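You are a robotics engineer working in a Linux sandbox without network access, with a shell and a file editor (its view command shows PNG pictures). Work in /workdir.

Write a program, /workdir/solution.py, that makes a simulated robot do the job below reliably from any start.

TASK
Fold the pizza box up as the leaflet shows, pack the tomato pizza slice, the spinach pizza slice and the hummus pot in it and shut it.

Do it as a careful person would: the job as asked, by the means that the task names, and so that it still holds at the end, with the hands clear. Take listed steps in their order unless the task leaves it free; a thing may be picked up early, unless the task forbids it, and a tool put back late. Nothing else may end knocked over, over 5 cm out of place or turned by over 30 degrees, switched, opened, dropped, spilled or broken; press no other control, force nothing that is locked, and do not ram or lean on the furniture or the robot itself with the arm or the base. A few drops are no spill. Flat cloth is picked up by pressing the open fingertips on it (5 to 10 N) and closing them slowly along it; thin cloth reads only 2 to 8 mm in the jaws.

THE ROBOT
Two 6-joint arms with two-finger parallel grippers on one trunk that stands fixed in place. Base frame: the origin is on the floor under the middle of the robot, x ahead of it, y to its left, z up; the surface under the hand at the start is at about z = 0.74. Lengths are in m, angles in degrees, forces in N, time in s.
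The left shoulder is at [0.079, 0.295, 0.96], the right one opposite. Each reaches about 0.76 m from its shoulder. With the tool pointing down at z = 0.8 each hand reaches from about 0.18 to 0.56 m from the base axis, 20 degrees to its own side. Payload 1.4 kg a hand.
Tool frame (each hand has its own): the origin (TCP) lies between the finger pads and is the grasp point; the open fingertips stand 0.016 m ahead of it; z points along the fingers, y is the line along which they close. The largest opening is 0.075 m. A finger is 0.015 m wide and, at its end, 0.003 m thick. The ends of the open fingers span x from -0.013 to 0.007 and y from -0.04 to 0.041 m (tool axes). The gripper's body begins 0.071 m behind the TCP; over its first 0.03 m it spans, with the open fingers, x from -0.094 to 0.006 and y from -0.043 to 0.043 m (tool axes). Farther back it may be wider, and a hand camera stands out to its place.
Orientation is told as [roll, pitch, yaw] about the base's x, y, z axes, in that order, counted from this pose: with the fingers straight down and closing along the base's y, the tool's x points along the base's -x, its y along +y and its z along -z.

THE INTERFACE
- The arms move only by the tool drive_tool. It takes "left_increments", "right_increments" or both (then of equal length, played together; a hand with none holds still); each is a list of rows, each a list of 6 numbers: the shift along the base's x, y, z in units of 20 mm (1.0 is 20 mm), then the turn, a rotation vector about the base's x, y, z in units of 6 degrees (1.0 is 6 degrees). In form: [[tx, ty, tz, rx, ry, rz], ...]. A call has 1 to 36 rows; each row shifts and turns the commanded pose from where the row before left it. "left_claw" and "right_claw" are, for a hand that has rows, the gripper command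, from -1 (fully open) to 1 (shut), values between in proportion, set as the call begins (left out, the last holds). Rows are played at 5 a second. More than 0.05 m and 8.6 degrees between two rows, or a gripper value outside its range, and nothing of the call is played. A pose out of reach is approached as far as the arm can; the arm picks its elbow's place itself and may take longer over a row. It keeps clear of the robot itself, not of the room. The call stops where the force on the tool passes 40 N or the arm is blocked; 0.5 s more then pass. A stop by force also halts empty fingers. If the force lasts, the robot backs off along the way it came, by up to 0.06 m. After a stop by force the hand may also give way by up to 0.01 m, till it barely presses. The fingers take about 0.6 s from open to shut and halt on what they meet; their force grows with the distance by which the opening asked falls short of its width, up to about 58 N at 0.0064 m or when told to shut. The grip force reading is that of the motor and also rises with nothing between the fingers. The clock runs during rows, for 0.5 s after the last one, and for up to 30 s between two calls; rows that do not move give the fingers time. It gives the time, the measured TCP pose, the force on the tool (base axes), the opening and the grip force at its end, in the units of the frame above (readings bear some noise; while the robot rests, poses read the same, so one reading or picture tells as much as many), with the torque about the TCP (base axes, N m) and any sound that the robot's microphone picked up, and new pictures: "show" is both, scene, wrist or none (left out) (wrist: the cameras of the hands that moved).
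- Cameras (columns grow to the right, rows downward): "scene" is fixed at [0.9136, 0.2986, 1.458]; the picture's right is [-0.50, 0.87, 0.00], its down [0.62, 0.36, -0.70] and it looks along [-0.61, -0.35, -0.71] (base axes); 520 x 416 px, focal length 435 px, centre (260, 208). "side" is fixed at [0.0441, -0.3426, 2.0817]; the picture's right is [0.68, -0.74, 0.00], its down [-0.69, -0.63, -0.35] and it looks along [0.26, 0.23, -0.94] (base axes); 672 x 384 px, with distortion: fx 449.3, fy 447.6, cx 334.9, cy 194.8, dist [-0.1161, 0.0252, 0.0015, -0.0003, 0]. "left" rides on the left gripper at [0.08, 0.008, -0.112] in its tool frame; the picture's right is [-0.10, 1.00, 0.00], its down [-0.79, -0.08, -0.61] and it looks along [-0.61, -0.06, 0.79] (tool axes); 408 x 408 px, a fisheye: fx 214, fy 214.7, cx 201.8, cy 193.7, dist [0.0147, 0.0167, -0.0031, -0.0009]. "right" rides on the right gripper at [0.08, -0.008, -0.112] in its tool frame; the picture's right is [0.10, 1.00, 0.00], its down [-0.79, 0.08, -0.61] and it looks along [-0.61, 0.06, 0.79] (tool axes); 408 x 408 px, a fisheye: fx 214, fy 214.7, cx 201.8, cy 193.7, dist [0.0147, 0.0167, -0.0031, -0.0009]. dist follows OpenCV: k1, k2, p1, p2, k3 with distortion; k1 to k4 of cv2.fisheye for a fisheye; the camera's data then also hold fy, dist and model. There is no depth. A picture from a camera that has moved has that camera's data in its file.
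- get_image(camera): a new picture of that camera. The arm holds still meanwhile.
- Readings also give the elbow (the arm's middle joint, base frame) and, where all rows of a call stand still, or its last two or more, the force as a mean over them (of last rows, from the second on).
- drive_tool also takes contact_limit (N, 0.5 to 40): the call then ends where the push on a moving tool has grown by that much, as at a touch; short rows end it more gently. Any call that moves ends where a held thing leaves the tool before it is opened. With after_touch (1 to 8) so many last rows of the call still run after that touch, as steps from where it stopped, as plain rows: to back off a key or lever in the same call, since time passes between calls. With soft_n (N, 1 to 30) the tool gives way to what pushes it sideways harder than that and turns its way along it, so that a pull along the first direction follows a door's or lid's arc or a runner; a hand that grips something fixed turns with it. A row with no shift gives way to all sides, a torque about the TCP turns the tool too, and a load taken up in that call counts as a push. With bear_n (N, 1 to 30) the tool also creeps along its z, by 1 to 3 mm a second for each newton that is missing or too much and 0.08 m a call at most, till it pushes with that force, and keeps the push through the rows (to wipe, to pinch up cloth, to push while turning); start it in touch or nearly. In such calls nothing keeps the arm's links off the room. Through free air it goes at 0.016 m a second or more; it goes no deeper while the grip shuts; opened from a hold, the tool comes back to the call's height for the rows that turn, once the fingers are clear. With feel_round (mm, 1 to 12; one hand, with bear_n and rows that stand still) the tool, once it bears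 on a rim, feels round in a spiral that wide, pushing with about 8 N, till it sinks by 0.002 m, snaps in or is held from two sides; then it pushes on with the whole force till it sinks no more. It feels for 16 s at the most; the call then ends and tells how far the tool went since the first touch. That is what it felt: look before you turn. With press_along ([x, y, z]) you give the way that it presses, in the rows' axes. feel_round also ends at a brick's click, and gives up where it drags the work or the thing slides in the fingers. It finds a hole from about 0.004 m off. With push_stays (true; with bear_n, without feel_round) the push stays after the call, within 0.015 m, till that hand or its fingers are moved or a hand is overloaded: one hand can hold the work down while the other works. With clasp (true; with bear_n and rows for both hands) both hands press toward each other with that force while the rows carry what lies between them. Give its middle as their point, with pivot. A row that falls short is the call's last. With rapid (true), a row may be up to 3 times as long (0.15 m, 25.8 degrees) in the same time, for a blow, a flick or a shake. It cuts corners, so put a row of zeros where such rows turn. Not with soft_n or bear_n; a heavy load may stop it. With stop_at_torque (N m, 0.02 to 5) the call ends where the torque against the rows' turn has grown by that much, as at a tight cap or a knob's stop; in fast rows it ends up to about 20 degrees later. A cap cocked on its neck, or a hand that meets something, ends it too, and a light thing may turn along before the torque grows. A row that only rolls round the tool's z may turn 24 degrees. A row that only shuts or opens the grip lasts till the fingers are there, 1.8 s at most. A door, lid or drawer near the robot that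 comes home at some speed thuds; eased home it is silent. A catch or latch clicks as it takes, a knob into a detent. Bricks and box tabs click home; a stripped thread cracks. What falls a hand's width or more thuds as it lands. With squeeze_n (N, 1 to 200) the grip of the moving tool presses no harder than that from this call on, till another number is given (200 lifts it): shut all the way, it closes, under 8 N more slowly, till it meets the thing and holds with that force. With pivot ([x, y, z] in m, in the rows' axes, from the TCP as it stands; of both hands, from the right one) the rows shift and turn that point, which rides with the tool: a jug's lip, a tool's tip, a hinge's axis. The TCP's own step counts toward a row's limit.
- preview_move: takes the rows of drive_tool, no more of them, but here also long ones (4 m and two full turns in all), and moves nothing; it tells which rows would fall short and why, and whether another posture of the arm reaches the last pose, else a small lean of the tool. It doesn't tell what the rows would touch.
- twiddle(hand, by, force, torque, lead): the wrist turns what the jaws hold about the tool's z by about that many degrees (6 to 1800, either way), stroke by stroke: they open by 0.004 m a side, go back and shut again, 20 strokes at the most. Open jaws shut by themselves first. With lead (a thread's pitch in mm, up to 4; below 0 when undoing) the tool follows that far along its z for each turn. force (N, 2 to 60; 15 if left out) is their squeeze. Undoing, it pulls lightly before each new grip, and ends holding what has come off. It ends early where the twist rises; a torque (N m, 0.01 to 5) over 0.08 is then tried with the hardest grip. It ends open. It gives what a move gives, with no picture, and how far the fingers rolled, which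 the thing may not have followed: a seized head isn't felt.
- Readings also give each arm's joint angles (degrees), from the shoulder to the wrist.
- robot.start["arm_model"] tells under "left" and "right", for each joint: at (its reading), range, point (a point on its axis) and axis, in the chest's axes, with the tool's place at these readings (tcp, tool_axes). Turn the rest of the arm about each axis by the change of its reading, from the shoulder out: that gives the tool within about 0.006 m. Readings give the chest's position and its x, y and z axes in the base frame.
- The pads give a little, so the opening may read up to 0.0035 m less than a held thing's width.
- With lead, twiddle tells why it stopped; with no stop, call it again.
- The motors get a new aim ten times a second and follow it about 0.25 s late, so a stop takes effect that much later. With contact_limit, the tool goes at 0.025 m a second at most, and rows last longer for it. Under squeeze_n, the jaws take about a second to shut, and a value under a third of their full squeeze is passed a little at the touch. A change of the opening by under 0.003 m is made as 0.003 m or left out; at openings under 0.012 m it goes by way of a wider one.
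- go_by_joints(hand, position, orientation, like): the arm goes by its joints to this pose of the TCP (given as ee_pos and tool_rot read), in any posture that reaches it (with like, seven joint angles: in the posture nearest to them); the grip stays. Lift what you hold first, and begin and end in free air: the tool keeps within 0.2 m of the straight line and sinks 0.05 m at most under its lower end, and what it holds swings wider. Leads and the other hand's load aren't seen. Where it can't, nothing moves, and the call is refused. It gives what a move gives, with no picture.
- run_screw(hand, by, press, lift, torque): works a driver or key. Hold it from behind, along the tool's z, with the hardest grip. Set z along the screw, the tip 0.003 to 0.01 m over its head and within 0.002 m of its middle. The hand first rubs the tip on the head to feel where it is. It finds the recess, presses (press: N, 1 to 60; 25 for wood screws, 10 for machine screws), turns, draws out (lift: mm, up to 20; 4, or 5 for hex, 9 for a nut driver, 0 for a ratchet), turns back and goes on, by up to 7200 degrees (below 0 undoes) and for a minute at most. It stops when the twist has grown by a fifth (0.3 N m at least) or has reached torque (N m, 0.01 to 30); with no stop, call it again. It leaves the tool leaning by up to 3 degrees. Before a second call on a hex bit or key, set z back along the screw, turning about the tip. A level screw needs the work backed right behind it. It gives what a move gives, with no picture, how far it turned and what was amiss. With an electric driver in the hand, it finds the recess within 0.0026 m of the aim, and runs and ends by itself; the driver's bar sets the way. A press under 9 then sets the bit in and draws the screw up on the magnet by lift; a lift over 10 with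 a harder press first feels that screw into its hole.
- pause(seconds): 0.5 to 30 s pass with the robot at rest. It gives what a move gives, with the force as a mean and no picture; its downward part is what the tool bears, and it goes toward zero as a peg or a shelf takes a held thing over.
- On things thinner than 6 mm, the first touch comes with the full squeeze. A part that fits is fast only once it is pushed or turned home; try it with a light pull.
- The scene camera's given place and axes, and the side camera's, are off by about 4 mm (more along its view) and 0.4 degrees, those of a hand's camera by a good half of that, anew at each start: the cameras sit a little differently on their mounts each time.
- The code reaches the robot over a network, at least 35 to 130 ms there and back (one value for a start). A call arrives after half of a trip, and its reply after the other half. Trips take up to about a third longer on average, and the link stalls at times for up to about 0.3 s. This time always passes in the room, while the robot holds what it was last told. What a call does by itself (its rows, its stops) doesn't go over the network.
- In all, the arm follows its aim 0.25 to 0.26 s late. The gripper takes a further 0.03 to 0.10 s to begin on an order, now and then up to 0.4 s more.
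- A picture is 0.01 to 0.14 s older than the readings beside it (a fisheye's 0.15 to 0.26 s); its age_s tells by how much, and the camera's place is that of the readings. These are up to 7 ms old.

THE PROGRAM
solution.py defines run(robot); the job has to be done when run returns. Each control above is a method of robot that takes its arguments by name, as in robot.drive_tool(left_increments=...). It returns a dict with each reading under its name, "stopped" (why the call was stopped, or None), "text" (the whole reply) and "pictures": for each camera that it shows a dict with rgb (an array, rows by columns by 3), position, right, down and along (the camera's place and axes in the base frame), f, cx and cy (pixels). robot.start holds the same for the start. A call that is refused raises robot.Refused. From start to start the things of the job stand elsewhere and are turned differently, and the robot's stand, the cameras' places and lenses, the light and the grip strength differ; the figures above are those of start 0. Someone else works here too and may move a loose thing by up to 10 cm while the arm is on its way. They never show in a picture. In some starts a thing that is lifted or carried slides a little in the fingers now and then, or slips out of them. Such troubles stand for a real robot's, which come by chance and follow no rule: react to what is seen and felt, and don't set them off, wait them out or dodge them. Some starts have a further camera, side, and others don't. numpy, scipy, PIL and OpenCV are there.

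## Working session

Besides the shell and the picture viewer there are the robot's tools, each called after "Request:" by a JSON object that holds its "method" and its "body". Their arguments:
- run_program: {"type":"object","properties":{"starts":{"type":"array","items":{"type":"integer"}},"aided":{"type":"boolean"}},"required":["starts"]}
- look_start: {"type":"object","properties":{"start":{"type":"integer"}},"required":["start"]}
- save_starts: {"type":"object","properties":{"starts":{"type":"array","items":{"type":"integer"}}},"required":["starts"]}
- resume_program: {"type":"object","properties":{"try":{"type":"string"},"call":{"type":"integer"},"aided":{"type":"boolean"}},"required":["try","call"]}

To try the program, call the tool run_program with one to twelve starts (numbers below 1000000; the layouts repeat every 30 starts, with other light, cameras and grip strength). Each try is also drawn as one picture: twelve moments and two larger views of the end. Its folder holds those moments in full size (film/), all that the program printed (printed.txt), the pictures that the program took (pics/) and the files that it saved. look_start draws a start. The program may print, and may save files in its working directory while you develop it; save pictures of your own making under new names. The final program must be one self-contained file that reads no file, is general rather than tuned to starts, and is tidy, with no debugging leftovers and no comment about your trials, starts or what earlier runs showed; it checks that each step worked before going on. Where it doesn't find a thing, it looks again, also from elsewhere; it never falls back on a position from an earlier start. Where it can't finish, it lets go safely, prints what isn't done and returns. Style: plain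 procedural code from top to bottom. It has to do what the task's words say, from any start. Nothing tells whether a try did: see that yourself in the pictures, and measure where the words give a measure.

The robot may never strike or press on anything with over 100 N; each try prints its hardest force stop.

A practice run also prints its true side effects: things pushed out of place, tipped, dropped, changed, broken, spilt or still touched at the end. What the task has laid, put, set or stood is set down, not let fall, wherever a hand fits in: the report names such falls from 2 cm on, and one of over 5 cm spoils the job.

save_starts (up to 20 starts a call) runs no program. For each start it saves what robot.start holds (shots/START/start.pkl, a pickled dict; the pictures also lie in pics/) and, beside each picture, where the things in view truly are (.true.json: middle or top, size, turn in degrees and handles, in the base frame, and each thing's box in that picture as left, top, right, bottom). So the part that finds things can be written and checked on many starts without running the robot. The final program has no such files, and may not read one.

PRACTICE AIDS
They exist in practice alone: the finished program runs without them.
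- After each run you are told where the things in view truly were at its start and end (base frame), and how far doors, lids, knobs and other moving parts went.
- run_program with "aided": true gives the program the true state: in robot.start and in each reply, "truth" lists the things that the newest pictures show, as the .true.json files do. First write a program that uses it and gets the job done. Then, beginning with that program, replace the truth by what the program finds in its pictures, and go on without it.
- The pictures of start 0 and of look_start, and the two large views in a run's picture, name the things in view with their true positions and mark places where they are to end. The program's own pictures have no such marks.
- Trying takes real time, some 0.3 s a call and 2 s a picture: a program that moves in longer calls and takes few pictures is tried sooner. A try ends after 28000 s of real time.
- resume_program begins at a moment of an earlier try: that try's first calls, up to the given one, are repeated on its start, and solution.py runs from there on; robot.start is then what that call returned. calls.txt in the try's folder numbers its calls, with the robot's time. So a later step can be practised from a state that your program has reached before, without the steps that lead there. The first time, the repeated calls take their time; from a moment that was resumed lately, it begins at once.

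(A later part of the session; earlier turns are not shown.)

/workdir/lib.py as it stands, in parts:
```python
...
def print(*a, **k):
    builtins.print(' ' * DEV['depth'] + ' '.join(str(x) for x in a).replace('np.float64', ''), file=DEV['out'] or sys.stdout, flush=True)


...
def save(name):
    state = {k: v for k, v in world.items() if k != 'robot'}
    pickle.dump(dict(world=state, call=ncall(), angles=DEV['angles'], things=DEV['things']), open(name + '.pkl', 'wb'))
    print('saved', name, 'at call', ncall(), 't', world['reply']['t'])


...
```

View /workdir/tmp/m125c.png

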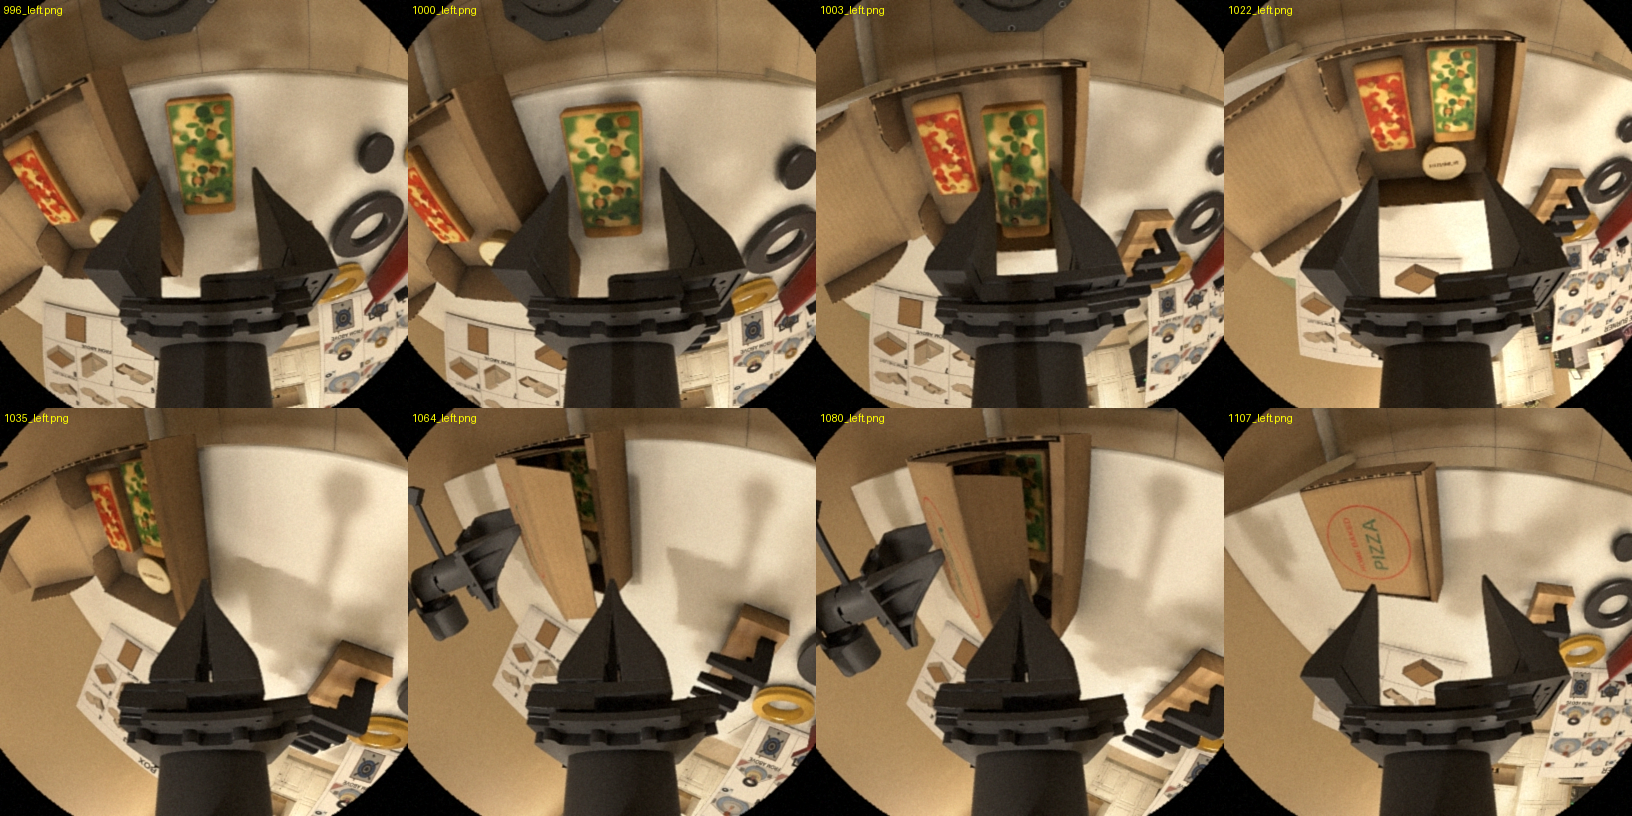

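View /workdir/runs/125_start223/film.png

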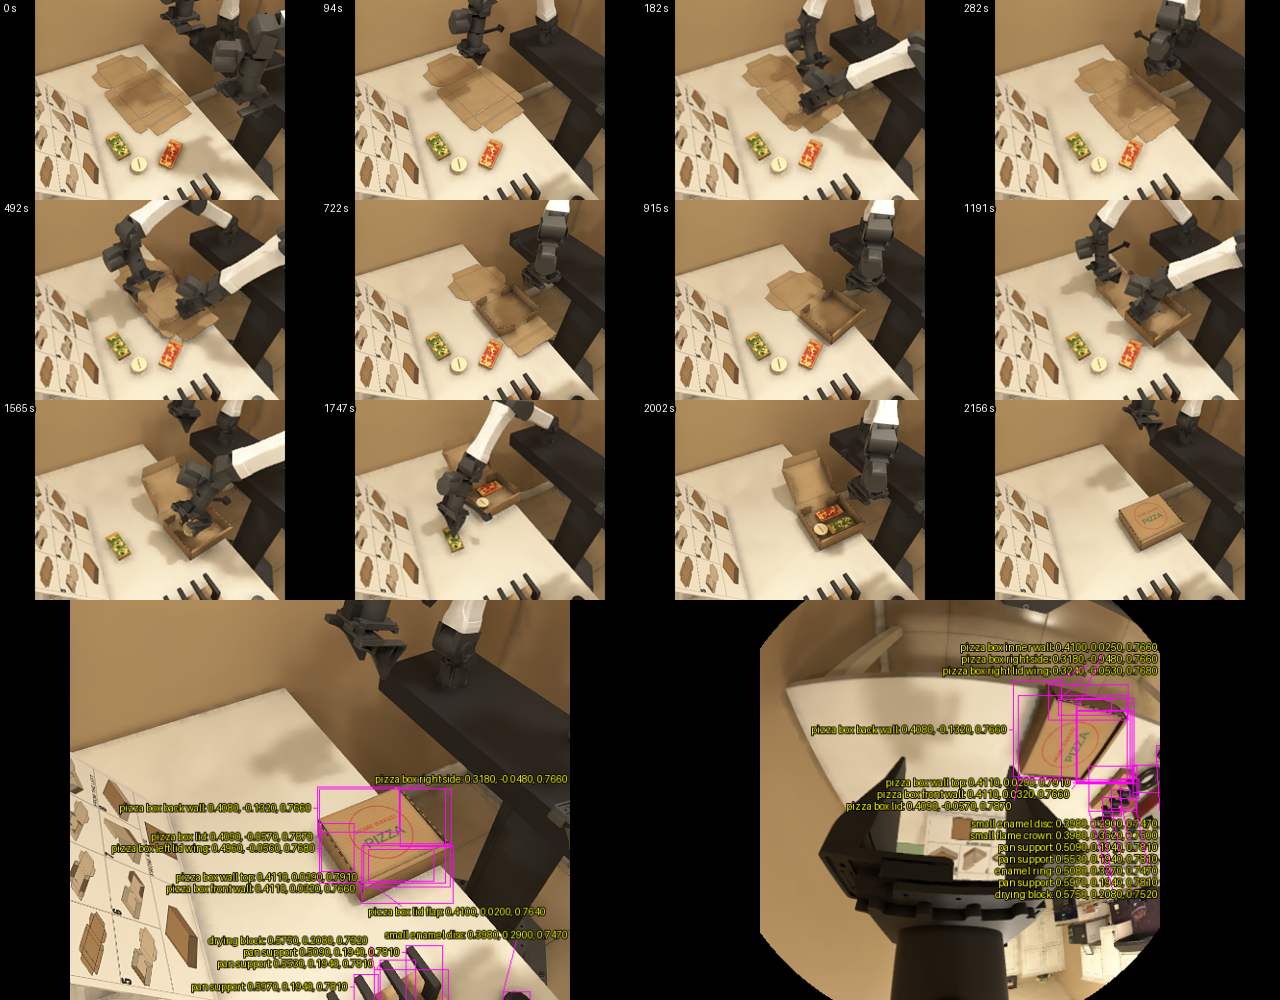

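Request:
{"method": "run_program", "body": {"starts": [224,225,226,227,228,229]}}

```text
start 224: the program ran to its end; ended at 1771 s after 922 calls; force stops 0; side effects: tomato pizza slice was let fall 5 cm into its place; picture: runs/126_start224/film.png
truly, at the start (base frame, m): pizza box middle [0.429, -0.143, 0.741], turned 141.0 degrees; tomato pizza slice middle [0.331, 0.203, 0.748], turned 167.0 degrees; pizza box inside top [0.428, -0.145, 0.743], turned 141.0 degrees; spinach pizza slice middle [0.458, 0.129, 0.748], turned -101.0 degrees; hummus pot middle [0.589, 0.051, 0.75], turned 6.0 degrees; pan support middle [0.409, 0.244, 0.781], turned 90.0 degrees; pan support middle [0.453, 0.244, 0.781], turned 90.0 degrees; pan support middle [0.497, 0.244, 0.781], turned 90.0 degrees; pizza box right back ear middle [0.272, -0.153, 0.741], turned to 0.0 degrees (shut 90.0, open 0.0); pizza box right side middle [0.338, -0.071, 0.741], turned to 0.0 degrees (shut 90.0, open 0.0); drying block middle [0.475, 0.258, 0.752], turned -90.0 degrees; pizza box back wall middle [0.363, -0.226, 0.741], turned to -0.0 degrees (shut 90.0, open 0.0); pan support middle [0.541, 0.244, 0.781], turned 90.0 degrees; pizza box right lid wing middle [0.215, -0.241, 0.741], turned to 0.0 degrees (shut 90.0, open 0.0); small enamel disc middle [0.298, 0.34, 0.747], turned -90.0 degrees; pizza box right front ear middle [0.406, 0.013, 0.741], turned to -0.0 degrees (shut 90.0, open 0.0)
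truly, at the end (base frame, m): pan support middle [0.409, 0.244, 0.781], turned 90.0 degrees; pan support middle [0.453, 0.244, 0.781], turned 90.0 degrees; small enamel disc middle [0.314, 0.344, 0.747], turned -90.0 degrees; pan support middle [0.497, 0.244, 0.781], turned 90.0 degrees; pizza box back wall middle [0.386, -0.124, 0.766], turned to 87.8 degrees (shut 90.0, open 0.0); small flame crown middle [0.298, 0.412, 0.75], turned -90.0 degrees; enamel ring middle [0.408, 0.377, 0.747], turned -90.0 degrees; drying block middle [0.475, 0.258, 0.752], turned -90.0 degrees; pizza box wall top middle [0.366, 0.036, 0.79], turned to 92.7 degrees (shut 90.0, open 0.0); pizza box front wall middle [0.365, 0.039, 0.766], turned to 89.4 degrees (shut 90.0, open 0.0); pizza box right lid wing middle [0.29, -0.058, 0.768], turned to 88.9 degrees (shut 90.0, open 0.0); pan support middle [0.541, 0.244, 0.781], turned 90.0 degrees; pizza box lid middle [0.377, -0.049, 0.787], turned to 94.6 degrees (shut 90.0, open 0.0); pizza box inner wall middle [0.366, 0.032, 0.766], turned to 86.4 degrees (shut 90.0, open 0.0); pizza box right side middle [0.285, -0.054, 0.766], turned to 89.7 degrees (shut 90.0, open 0.0); pizza box lid flap middle [0.367, 0.027, 0.764], turned to 85.1 degrees (shut 90.0, open 0.0)
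truly, parts that move: pizza box right back ear turns from 90 (shut) to 0 (open) degrees: 0 at the start, -45.9 to 160 on the way, 89.7 at the end; pizza box right side turns from 90 (shut) to 0 (open) degrees: 0 at the start, 0 to 151.4 on the way, 89.7 at the end; pizza box back wall turns from 90 (shut) to 0 (open) degrees: -0 at the start, -1.2 to 90.5 on the way, 87.8 at the end; pizza box right lid wing turns from 90 (shut) to 0 (open) degrees: 0 at the start, 0 to 160.1 on the way, 88.9 at the end; pizza box right front ear turns from 90 (shut) to 0 (open) degrees: -0 at the start, -46 to 160.6 on the way, 89.6 at the end; pizza box lid turns from 90 (shut) to 0 (open) degrees: 0 at the start, -0.4 to 94.7 on the way, 94.6 at the end; pizza box lid flap turns from 90 (shut) to 0 (open) degrees: 0 at the start, 0 to 116.8 on the way, 85.1 at the end; pizza box left lid wing turns from 90 (shut) to 0 (open) degrees: 0 at the start, 0 to 158.7 on the way, 87.9 at the end

start 225: the program ran to its end; ended at 1406 s after 726 calls; force stops 0; side effects: none; picture: runs/126_start225/film.png
truly, at the start (base frame, m): pizza box middle [0.363, -0.054, 0.741], turned -165.0 degrees; tomato pizza slice middle [0.342, 0.187, 0.748], turned -78.0 degrees; pizza box inside top [0.363, -0.056, 0.743], turned -165.0 degrees; spinach pizza slice middle [0.25, 0.279, 0.748], turned -95.0 degrees; hummus pot middle [0.462, 0.172, 0.75], turned -90.0 degrees; pan support middle [0.359, 0.294, 0.781], turned 90.0 degrees; pan support middle [0.403, 0.294, 0.781], turned 90.0 degrees; pizza box right side middle [0.25, -0.084, 0.741], turned to 0.0 degrees (shut 90.0, open 0.0); pan support middle [0.447, 0.294, 0.781], turned 90.0 degrees; pizza box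 back wall middle [0.39, -0.157, 0.741], turned to -0.0 degrees (shut 90.0, open 0.0); pizza box right back ear middle [0.277, -0.186, 0.741], turned to 0.0 degrees (shut 90.0, open 0.0); drying block middle [0.425, 0.308, 0.752], turned -90.0 degrees; pan support middle [0.491, 0.294, 0.781], turned 90.0 degrees; pizza box front wall middle [0.336, 0.048, 0.741], turned to -0.0 degrees (shut 90.0, open 0.0); pizza box right front ear middle [0.223, 0.02, 0.741], turned to -0.0 degrees (shut 90.0, open 0.0); small enamel disc middle [0.248, 0.39, 0.747], turned -90.0 degrees
truly, at the end (base frame, m): pan support middle [0.359, 0.294, 0.781], turned 90.0 degrees; pan support middle [0.403, 0.294, 0.781], turned 90.0 degrees; pan support middle [0.447, 0.294, 0.781], turned 90.0 degrees; drying block middle [0.425, 0.308, 0.752], turned -90.0 degrees; pan support middle [0.491, 0.294, 0.781], turned 90.0 degrees; small enamel disc middle [0.248, 0.39, 0.747], turned -90.0 degrees; pizza box back wall middle [0.382, -0.119, 0.766], turned to 87.6 degrees (shut 90.0, open 0.0); pizza box wall top middle [0.364, 0.041, 0.79], turned to 93.4 degrees (shut 90.0, open 0.0); enamel ring middle [0.358, 0.427, 0.747], turned -90.0 degrees; pizza box front wall middle [0.363, 0.044, 0.766], turned to 89.4 degrees (shut 90.0, open 0.0); pizza box inner wall middle [0.364, 0.037, 0.766], turned to 85.8 degrees (shut 90.0, open 0.0); pizza box right lid wing middle [0.287, -0.052, 0.768], turned to 90.6 degrees (shut 90.0, open 0.0); pizza box lid middle [0.374, -0.044, 0.787], turned to 94.9 degrees (shut 90.0, open 0.0); pizza box lid flap middle [0.365, 0.033, 0.764], turned to 84.8 degrees (shut 90.0, open 0.0); pizza box right side middle [0.282, -0.048, 0.766], turned to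 89.7 degrees (shut 90.0, open 0.0); large flame crown middle [0.502, 0.427, 0.75], turned -90.0 degrees
truly, parts that move: pizza box right side turns from 90 (shut) to 0 (open) degrees: 0 at the start, 0 to 150.1 on the way, 89.7 at the end; pizza box back wall turns from 90 (shut) to 0 (open) degrees: -0 at the start, -1.2 to 90.5 on the way, 87.6 at the end; pizza box right back ear turns from 90 (shut) to 0 (open) degrees: 0 at the start, -40.9 to 160.5 on the way, 89.4 at the end; pizza box front wall turns from 90 (shut) to 0 (open) degrees: -0 at the start, -4.2 to 90.8 on the way, 89.4 at the end; pizza box right front ear turns from 90 (shut) to 0 (open) degrees: -0 at the start, -40.9 to 160 on the way, 89.6 at the end; pizza box right lid wing turns from 90 (shut) to 0 (open) degrees: 0 at the start, 0 to 160.1 on the way, 90.6 at the end; pizza box lid turns from 90 (shut) to 0 (open) degrees: 0 at the start, -0.4 to 94.9 on the way, 94.9 at the end; pizza box inner wall turns from 90 (shut) to 0 (open) degrees: 0 at the start, 0 to 109.4 on the way, 85.8 at the end

start 226: the program ran to its end; ended at 1487 s after 749 calls; force stops 0; side effects: none; picture: runs/126_start226/film.png
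truly, at the start (base frame, m): pizza box middle [0.474, -0.191, 0.741], turned 172.0 degrees; tomato pizza slice middle [0.316, 0.094, 0.748], turned 41.0 degrees; pizza box inside top [0.474, -0.192, 0.743], turned 172.0 degrees; spinach pizza slice middle [0.451, 0.049, 0.748], turned -80.0 degrees; hummus pot middle [0.309, 0.248, 0.75], turned 3.0 degrees; pizza box right side middle [0.359, -0.173, 0.741], turned to 0.0 degrees (shut 90.0, open 0.0); pizza box right front ear middle [0.375, -0.067, 0.741], turned to -0.0 degrees (shut 90.0, open 0.0); pan support middle [0.409, 0.244, 0.781], turned 90.0 degrees; pizza box right back ear middle [0.343, -0.278, 0.741], turned to 0.0 degrees (shut 90.0, open 0.0); pan support middle [0.453, 0.244, 0.781], turned 90.0 degrees; pizza box front wall middle [0.489, -0.085, 0.741], turned to -0.0 degrees (shut 90.0, open 0.0); pan support middle [0.497, 0.244, 0.781], turned 90.0 degrees; pizza box wall top middle [0.494, -0.058, 0.741], turned to -0.0 degrees (shut 90.0, open 0.0); pizza box back wall middle [0.458, -0.296, 0.741], turned to -0.0 degrees (shut 90.0, open 0.0); drying block middle [0.475, 0.258, 0.752], turned -90.0 degrees; small enamel disc middle [0.298, 0.34, 0.747], turned -90.0 degrees
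truly, at the end (base frame, m): pan support middle [0.409, 0.244, 0.781], turned 90.0 degrees; pan support middle [0.453, 0.244, 0.781], turned 90.0 degrees; small enamel disc middle [0.298, 0.34, 0.747], turned -90.0 degrees; pan support middle [0.497, 0.244, 0.781], turned 90.0 degrees; small flame crown middle [0.298, 0.412, 0.75], turned -90.0 degrees; enamel ring middle [0.408, 0.377, 0.747], turned -90.0 degrees; pizza box wall top middle [0.378, 0.057, 0.79], turned to 91.5 degrees (shut 90.0, open 0.0); pizza box back wall middle [0.398, -0.103, 0.766], turned to 87.6 degrees (shut 90.0, open 0.0); drying block middle [0.475, 0.258, 0.752], turned -90.0 degrees; pizza box front wall middle [0.377, 0.06, 0.766], turned to 89.4 degrees (shut 90.0, open 0.0); pizza box inner wall middle [0.378, 0.053, 0.766], turned to 87.7 degrees (shut 90.0, open 0.0); pan support middle [0.541, 0.244, 0.781], turned 90.0 degrees; pizza box lid flap middle [0.379, 0.048, 0.764], turned to 84.8 degrees (shut 90.0, open 0.0); pizza box right lid wing middle [0.302, -0.037, 0.768], turned to 89.4 degrees (shut 90.0, open 0.0); pizza box lid middle [0.388, -0.028, 0.787], turned to 94.9 degrees (shut 90.0, open 0.0); pizza box right side middle [0.297, -0.033, 0.766], turned to 89.6 degrees (shut 90.0, open 0.0)
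truly, parts that move: pizza box right side turns from 90 (shut) to 0 (open) degrees: 0 at the start, 0 to 143.2 on the way, 89.6 at the end; pizza box right front ear turns from 90 (shut) to 0 (open) degrees: -0 at the start, -19 to 160.8 on the way, 89.6 at the end; pizza box right back ear turns from 90 (shut) to 0 (open) degrees: 0 at the start, -18.9 to 160.4 on the way, 89.5 at the end; pizza box front wall turns from 90 (shut) to 0 (open) degrees: -0 at the start, -5.4 to 91.4 on the way, 89.4 at the end; pizza box wall top turns from 90 (shut) to 0 (open) degrees: -0 at the start, -4.1 to 105.1 on the way, 91.5 at the end; pizza box back wall turns from 90 (shut) to 0 (open) degrees: -0 at the start, -0.9 to 90.5 on the way, 87.6 at the end; pizza box right lid wing turns from 90 (shut) to 0 (open) degrees: 0 at the start, 0 to 161.2 on the way, 89.4 at the end; pizza box lid turns from 90 (shut) to 0 (open) degrees: 0 at the start, -0.4 to 94.9 on the way, 94.9 at the end

start 227: the program ran to its end; ended at 1426 s after 738 calls; force stops 0; side effects: none; picture: runs/126_start227/film.png
truly, at the start (base frame, m): pizza box middle [0.4, -0.163, 0.741], turned -171.0 degrees; tomato pizza slice middle [0.333, 0.171, 0.748], turned 178.0 degrees; pizza box inside top [0.4, -0.165, 0.743], turned -171.0 degrees; spinach pizza slice middle [0.435, 0.13, 0.748], turned -134.0 degrees; hummus pot middle [0.595, 0.078, 0.75], turned 25.0 degrees; pizza box right side middle [0.285, -0.181, 0.741], turned to 0.0 degrees (shut 90.0, open 0.0); pizza box right back ear middle [0.302, -0.285, 0.741], turned to 0.0 degrees (shut 90.0, open 0.0); pizza box back wall middle [0.416, -0.268, 0.741], turned to -0.0 degrees (shut 90.0, open 0.0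); pan support middle [0.409, 0.244, 0.781], turned 90.0 degrees; pizza box inner wall middle [0.375, -0.003, 0.741], turned to 0.0 degrees (shut 90.0, open 0.0); pizza box right front ear middle [0.269, -0.075, 0.741], turned to -0.0 degrees (shut 90.0, open 0.0); pizza box front wall middle [0.384, -0.058, 0.741], turned to -0.0 degrees (shut 90.0, open 0.0); pan support middle [0.453, 0.244, 0.781], turned 90.0 degrees; pizza box wall top middle [0.38, -0.03, 0.741], turned to -0.0 degrees (shut 90.0, open 0.0); pizza box left side middle [0.515, -0.145, 0.741], turned to 0.0 degrees (shut 90.0, open 0.0); pizza box right lid wing middle [0.327, -0.387, 0.741], turned to 0.0 degrees (shut 90.0, open 0.0)
truly, at the end (base frame, m): pan support middle [0.409, 0.244, 0.781], turned 90.0 degrees; pan support middle [0.453, 0.244, 0.781], turned 90.0 degrees; small enamel disc middle [0.298, 0.34, 0.747], turned -90.0 degrees; pan support middle [0.497, 0.244, 0.781], turned 90.0 degrees; small flame crown middle [0.298, 0.412, 0.75], turned -90.0 degrees; enamel ring middle [0.408, 0.377, 0.747], turned -90.0 degrees; drying block middle [0.475, 0.258, 0.752], turned -90.0 degrees; pizza box back wall middle [0.386, -0.124, 0.766], turned to 87.5 degrees (shut 90.0, open 0.0); pizza box wall top middle [0.368, 0.036, 0.79], turned to 91.1 degrees (shut 90.0, open 0.0); pizza box front wall middle [0.368, 0.039, 0.766], turned to 89.4 degrees (shut 90.0, open 0.0); pan support middle [0.541, 0.244, 0.781], turned 90.0 degrees; pizza box inner wall middle [0.368, 0.032, 0.766], turned to 88.1 degrees (shut 90.0, open 0.0); pizza box lid flap middle [0.369, 0.028, 0.767], turned to 85.8 degrees (shut 90.0, open 0.0); pizza box right lid wing middle [0.291, -0.056, 0.77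], turned to 91.1 degrees (shut 90.0, open 0.0); pizza box lid middle [0.377, -0.049, 0.789], turned to 93.9 degrees (shut 90.0, open 0.0); pizza box right side middle [0.285, -0.052, 0.766], turned to 89.6 degrees (shut 90.0, open 0.0)
truly, parts that move: pizza box right side turns from 90 (shut) to 0 (open) degrees: 0 at the start, 0 to 158.7 on the way, 89.6 at the end; pizza box right back ear turns from 90 (shut) to 0 (open) degrees: 0 at the start, -70.3 to 160.8 on the way, 89.4 at the end; pizza box back wall turns from 90 (shut) to 0 (open) degrees: -0 at the start, -1.2 to 90.5 on the way, 87.5 at the end; pizza box inner wall turns from 90 (shut) to 0 (open) degrees: 0 at the start, 0 to 110.5 on the way, 88.1 at the end; pizza box right front ear turns from 90 (shut) to 0 (open) degrees: -0 at the start, -70.3 to 160.3 on the way, 89.6 at the end; pizza box front wall turns from 90 (shut) to 0 (open) degrees: -0 at the start, -2 to 90.6 on the way, 89.4 at the end; pizza box wall top turns from 90 (shut) to 0 (open) degrees: -0 at the start, -4.3 to 98 on the way, 91.1 at the end; pizza box left side turns from 90 (shut) to 0 (open) degrees: 0 at the start, 0 to 145.7 on the way, 89.6 at the end

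start 228: the program ran to its end; ended at 1800 s after 911 calls; force stops 1, the hardest at 40 N; side effects: none; picture: runs/126_start228/film.png
truly, at the start (base frame, m): pizza box middle [0.464, -0.076, 0.741], turned 169.0 degrees; tomato pizza slice middle [0.352, 0.223, 0.748], turned 156.0 degrees; pizza box inside top [0.463, -0.078, 0.743], turned 169.0 degrees; spinach pizza slice middle [0.751, 0.155, 0.748], turned -111.0 degrees; hummus pot middle [0.64, 0.117, 0.75], turned -96.0 degrees; pan support middle [0.459, 0.244, 0.781], turned 90.0 degrees; pizza box right back ear middle [0.329, -0.157, 0.741], turned to 0.0 degrees (shut 90.0, open 0.0); pizza box back wall middle [0.443, -0.18, 0.741], turned to -0.0 degrees (shut 90.0, open 0.0); pizza box right side middle [0.35, -0.053, 0.741], turned to 0.0 degrees (shut 90.0, open 0.0); small enamel disc middle [0.348, 0.34, 0.747], turned -90.0 degrees; pan support middle [0.503, 0.244, 0.781], turned 90.0 degrees; pizza box right lid wing middle [0.318, -0.261, 0.741], turned to 0.0 degrees (shut 90.0, open 0.0); pizza box lid middle [0.423, -0.279, 0.741], turned to 0.0 degrees (shut 90.0, open 0.0); pan support middle [0.547, 0.244, 0.781], turned 90.0 degrees; pizza box right front ear middle [0.371, 0.052, 0.741], turned to -0.0 degrees (shut 90.0, open 0.0); small flame crown middle [0.348, 0.412, 0.75], turned -90.0 degrees
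truly, at the end (base frame, m): pan support middle [0.459, 0.244, 0.781], turned 90.0 degrees; small enamel disc middle [0.348, 0.34, 0.747], turned -90.0 degrees; pizza box back wall middle [0.371, -0.126, 0.766], turned to 87.6 degrees (shut 90.0, open 0.0); pan support middle [0.503, 0.244, 0.781], turned 90.0 degrees; small flame crown middle [0.348, 0.412, 0.75], turned -90.0 degrees; pizza box wall top middle [0.363, 0.035, 0.79], turned to 92.3 degrees (shut 90.0, open 0.0); pizza box front wall middle [0.363, 0.038, 0.766], turned to 89.4 degrees (shut 90.0, open 0.0); pizza box inner wall middle [0.364, 0.031, 0.766], turned to 86.9 degrees (shut 90.0, open 0.0); enamel ring middle [0.458, 0.377, 0.747], turned -90.0 degrees; pizza box lid middle [0.368, -0.05, 0.788], turned to 94.6 degrees (shut 90.0, open 0.0); pan support middle [0.547, 0.244, 0.781], turned 90.0 degrees; pizza box lid flap middle [0.364, 0.027, 0.764], turned to 85.1 degrees (shut 90.0, open 0.0); pizza box right lid wing middle [0.281, -0.052, 0.769], turned to 91.2 degrees (shut 90.0, open 0.0); pizza box right side middle [0.276, -0.048, 0.766], turned to 89.7 degrees (shut 90.0, open 0.0); drying block middle [0.525, 0.258, 0.752], turned -90.0 degrees; pan support middle [0.591, 0.244, 0.781], turned 90.0 degrees
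truly, parts that move: pizza box right back ear turns from 90 (shut) to 0 (open) degrees: 0 at the start, -48.2 to 160.4 on the way, 89.4 at the end; pizza box back wall turns from 90 (shut) to 0 (open) degrees: -0 at the start, -1.2 to 90.5 on the way, 87.6 at the end; pizza box right side turns from 90 (shut) to 0 (open) degrees: 0 at the start, 0 to 152 on the way, 89.7 at the end; pizza box right lid wing turns from 90 (shut) to 0 (open) degrees: 0 at the start, 0 to 163.5 on the way, 91.2 at the end; pizza box lid turns from 90 (shut) to 0 (open) degrees: 0 at the start, -0.5 to 94.6 on the way, 94.6 at the end; pizza box right front ear turns from 90 (shut) to 0 (open) degrees: -0 at the start, -48.3 to 161 on the way, 89.6 at the end; pizza box lid flap turns from 90 (shut) to 0 (open) degrees: 0 at the start, 0 to 121.2 on the way, 85.1 at the end; pizza box inner wall turns from 90 (shut) to 0 (open) degrees: 0 at the start, 0 to 109.7 on the way, 86.9 at the end

start 229: the program ran to its end; ended at 1764 s after 886 calls; force stops 0; side effects: none; picture: runs/126_start229/film.png
truly, at the start (base frame, m): pizza box middle [0.503, -0.166, 0.741], turned 180.0 degrees; tomato pizza slice middle [0.398, 0.042, 0.748], turned 162.0 degrees; pizza box inside top [0.503, -0.168, 0.743], turned 180.0 degrees; spinach pizza slice middle [0.504, 0.083, 0.748], turned -33.0 degrees; hummus pot middle [0.64, 0.05, 0.75], turned 13.0 degrees; pizza box right side middle [0.387, -0.165, 0.741], turned to 0.0 degrees (shut 90.0, open 0.0); pizza box right back ear middle [0.387, -0.271, 0.741], turned to 0.0 degrees (shut 90.0, open 0.0); pizza box right front ear middle [0.388, -0.058, 0.741], turned to -0.0 degrees (shut 90.0, open 0.0);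 small flame crown middle [0.398, 0.362, 0.75], turned -90.0 degrees; pizza box back wall middle [0.503, -0.272, 0.741], turned to -0.0 degrees (shut 90.0, open 0.0); pizza box right lid wing middle [0.396, -0.376, 0.741], turned to 0.0 degrees (shut 90.0, open 0.0); small enamel disc middle [0.398, 0.29, 0.747], turned -90.0 degrees; pizza box front wall middle [0.504, -0.06, 0.741], turned to -0.0 degrees (shut 90.0, open 0.0); pizza box wall top middle [0.504, -0.032, 0.741], turned to -0.0 degrees (shut 90.0, open 0.0); pizza box lid middle [0.502, -0.373, 0.741], turned to 0.0 degrees (shut 90.0, open 0.0); pizza box inner wall middle [0.504, -0.005, 0.741], turned to 0.0 degrees (shut 90.0, open 0.0)
truly, at the end (base frame, m): small enamel disc middle [0.398, 0.29, 0.747], turned -90.0 degrees; small flame crown middle [0.398, 0.362, 0.75], turned -90.0 degrees; pan support middle [0.509, 0.194, 0.781], turned 90.0 degrees; pizza box back wall middle [0.421, -0.132, 0.766], turned to 87.6 degrees (shut 90.0, open 0.0); pizza box wall top middle [0.41, 0.029, 0.79], turned to 92.0 degrees (shut 90.0, open 0.0); pizza box right lid wing middle [0.329, -0.06, 0.768], turned to 91.2 degrees (shut 90.0, open 0.0); pan support middle [0.553, 0.194, 0.781], turned 90.0 degrees; pizza box right side middle [0.324, -0.055, 0.766], turned to 89.6 degrees (shut 90.0, open 0.0); pizza box front wall middle [0.41, 0.032, 0.766], turned to 89.4 degrees (shut 90.0, open 0.0); enamel ring middle [0.508, 0.327, 0.747], turned -90.0 degrees; pizza box lid middle [0.416, -0.056, 0.787], turned to 94.8 degrees (shut 90.0, open 0.0); pizza box inner wall middle [0.41, 0.025, 0.766], turned to 87.3 degrees (shut 90.0, open 0.0); pizza box lid flap middle [0.411, 0.021, 0.764], turned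 to 84.7 degrees (shut 90.0, open 0.0); pan support middle [0.597, 0.194, 0.781], turned 90.0 degrees; drying block middle [0.575, 0.208, 0.752], turned -90.0 degrees; pizza box left side middle [0.507, -0.043, 0.766], turned to 89.6 degrees (shut 90.0, open 0.0)
truly, parts that move: pizza box right side turns from 90 (shut) to 0 (open) degrees: 0 at the start, 0 to 155.5 on the way, 89.6 at the end; pizza box right back ear turns from 90 (shut) to 0 (open) degrees: 0 at the start, -60 to 160.7 on the way, 89.4 at the end; pizza box right front ear turns from 90 (shut) to 0 (open) degrees: -0 at the start, -60 to 161 on the way, 89.6 at the end; pizza box back wall turns from 90 (shut) to 0 (open) degrees: -0 at the start, -1.2 to 90.5 on the way, 87.6 at the end; pizza box right lid wing turns from 90 (shut) to 0 (open) degrees: 0 at the start, 0 to 164.1 on the way, 91.2 at the end; pizza box front wall turns from 90 (shut) to 0 (open) degrees: -0 at the start, -2.8 to 90.6 on the way, 89.4 at the end; pizza box wall top turns from 90 (shut) to 0 (open) degrees: -0 at the start, -4.4 to 106.3 on the way, 92 at the end; pizza box lid turns from 90 (shut) to 0 (open) degrees: 0 at the start, -0.3 to 94.8 on the way, 94.8 at the end
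```

```bash
cd /workdir; for d in runs/126_start*; do echo "$d printed: $(wc -c < $d/printed.txt)"; done; python3 - <<'E'
import glob,os
from PIL import Image, ImageDraw
key=lambda f:int(os.path.basename(f).split('_')[0])
ds=sorted(glob.glob('runs/126_start*'))
M=Image.new('RGB',(408*3,408*2))
for i,d in enumerate(ds):
    f=sorted(glob.glob(d+'/pics/*_left.png'),key=key)[-5]
    im=Image.open(f).convert('RGB'); ImageDraw.Draw(im).text((4,4),d[-3:],fill=(255,255,0))
    M.paste(im,((i%3)*408,(i//3)*408))
M.save('tmp/m126.png')
print([os.path.basename(f)[:-4] for f in sorted(glob.glob('runs/126_start224/pics/*.png'),key=key)])
E
ls runs/126_start224; wc -l src/*; grep -n "^def " src/*.py | sed -n 1,400p | awk -F: '{print $1":"$2":"$3}' | grep -i -E "pack|food|grasp|lay|set|carry|slip|place" 
```

```text
runs/126_start224 printed: 0
runs/126_start225 printed: 0
runs/126_start226 printed: 0
runs/126_start227 printed: 0
runs/126_start228 printed: 0
runs/126_start229 printed: 0
['000_scene', '000_left', '000_right', '000_side', '003_scene', '004_side', '008_left', '009_right', '011_left', '014_left', '017_left', '021_left', '027_left', '032_left', '053_left', '056_left', '064_left', '075_left', '080_left', '094_left', '096_left', '104_left', '115_left', '129_left', '133_right', '143_right', '144_scene', '145_side', '147_right', '174_left', '187_right', '223_right', '224_scene', '225_side', '230_right', '240_right', '241_scene', '242_side', '245_right', '265_right', '287_right', '311_left', '318_right', '350_right', '351_scene', '352_side', '357_left', '363_right', '372_right', '374_right', '384_right', '386_right', '394_right', '397_right', '408_right', '415_right', '422_right', '423_scene', '424_side', '427_right', '433_left', '446_left', '447_right', '449_left', '461_left',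 '462_right', '464_left', '497_right', '509_right', '511_right', '531_right', '538_right', '539_scene', '540_side', '542_right', '563_right', '584_left', '597_right', '608_right', '613_right', '620_right', '623_right', '638_right', '642_right', '650_right', '653_right', '668_right', '673_left', '681_right', '695_right', '701_right', '707_right', '708_scene', '709_side', '712_left', '719_left', '725_left', '728_left', '747_left', '749_left', '770_left', '771_scene', '772_side', '774_left', '776_left', '777_left', '784_left', '794_left', '798_left', '802_left', '803_scene', '804_side', '806_left', '808_left', '811_left', '816_left', '819_left', '828_left', '830_left', '832_left', '836_left', '843_left', '849_left', '852_left', '857_left', '861_left', '866_left', '868_left', '872_left', '877_left', '881_left', '896_left', '898_left', '903_right', '929_left', '947_left', '973_left', '974_right', '975_scene', '976_side']
calls.txt
film
film.png
pics
printed.txt
solution.py
      0 src/__pycache__
    163 src/a_geom.py
    425 src/b_track.py
    367 src/c_arm.py
    298 src/d_see.py
    248 src/dev.py
    180 src/e_place.py
    415 src/f_fold.py
    456 src/g_pack.py
    131 src/h_shut.py
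     67 src/i_main.py
   2750 total
src/b_track.py:48:def placed_panels(box, angles)
src/b_track.py:223:def best_places(score, T, reach, step, spins, count=1)
src/b_track.py:409:def search_food(views, name, T, reach, spin, possible=lambda places
src/c_arm.py:202:def play(hand, poses, jaws=None, **options)
src/c_arm.py:291:def settle(hand, goal, within=1.2)
src/d_see.py:193:def table_end(views, axis, places, across)
src/d_see.py:217:def food_rim(name, T, margin=0.0)
src/d_see.py:260:def off_the_card(places)
src/d_see.py:267:def find_food(name, views, near=pose([0.5, 0.12, TABLE]), reach=0.34)
src/dev.py:142:def find_food(name, views, near=None, reach=0.34)
src/dev.py:162:def food_truth()
src/e_place.py:10:def press_down(hand, u, v, axes, press, jaws=0)
src/e_place.py:23:def brace(hand, force)
src/e_place.py:27:def let_up(hand, height=100)
src/e_place.py:33:def park(hand, **options)
src/e_place.py:39:def hand_points(jaws)
src/e_place.py:49:def trunk_gap(points)
src/e_place.py:53:def clearance(things, points)
src/e_place.py:93:def station_cost(stage, box, things, enough)
src/e_place.py:110:def room_needed(stage, box)
src/e_place.py:116:def choose_station(stage, things)
src/e_place.py:135:def wall_stands()
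src/e_place.py:139:def carry_box(goal)
src/e_place.py:160:def slide_blank(goal)
src/e_place.py:170:def place_box(stage)
src/g_pack.py:13:def width(name)
src/g_pack.py:17:def foot(name, T, spin=0.0)
src/g_pack.py:22:def foot_like(name, frame)
src/g_pack.py:28:def holding(frame, tilt, z=0.0)
src/g_pack.py:32:def leeway(hand, T, jaws, things, elbow=BENT)
src/g_pack.py:46:def choose_grip(name, T, things)
src/g_pack.py:58:def seek(name)
src/g_pack.py:75:def see_food(name, hand, reach=0.13, just_seen=False)
src/g_pack.py:95:def touch_down(hand, T, press)
src/g_pack.py:108:def way_in(name, things)
src/g_pack.py:131:def touching(name, along, axes, z=0)
src/g_pack.py:137:def choose_touch(name, way, things)
src/g_pack.py:162:def drag(name, hand, along, axes, way)
src/g_pack.py:189:def draw_in(name)
src/g_pack.py:206:def pick(name, frame, tilt)
src/g_pack.py:240:def holds(name)
src/g_pack.py:244:def shut_on(name)
src/g_pack.py:252:def free_floor()
src/g_pack.py:258:def place_for(name)
src/g_pack.py:272:def lower(T)
src/g_pack.py:282:def set_down(name, T, most=np.inf)
src/g_pack.py:292:def carry(name, goal)
src/g_pack.py:302:def put(name, tilt, seat)
src/g_pack.py:339:def take(name)
src/g_pack.py:355:def lay_aside(name, tilt, seat, needed)
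src/g_pack.py:374:def make_room(stage, cost)
src/g_pack.py:387:def fetch(name)
src/g_pack.py:397:def bring_round(name)
src/g_pack.py:407:def review()
src/g_pack.py:420:def lies_well(name)
src/g_pack.py:429:def hindrance(name)
src/g_pack.py:436:def unpacked()
src/g_pack.py:441:def pack_next()wc: src/__pycache__: Is a directory
```

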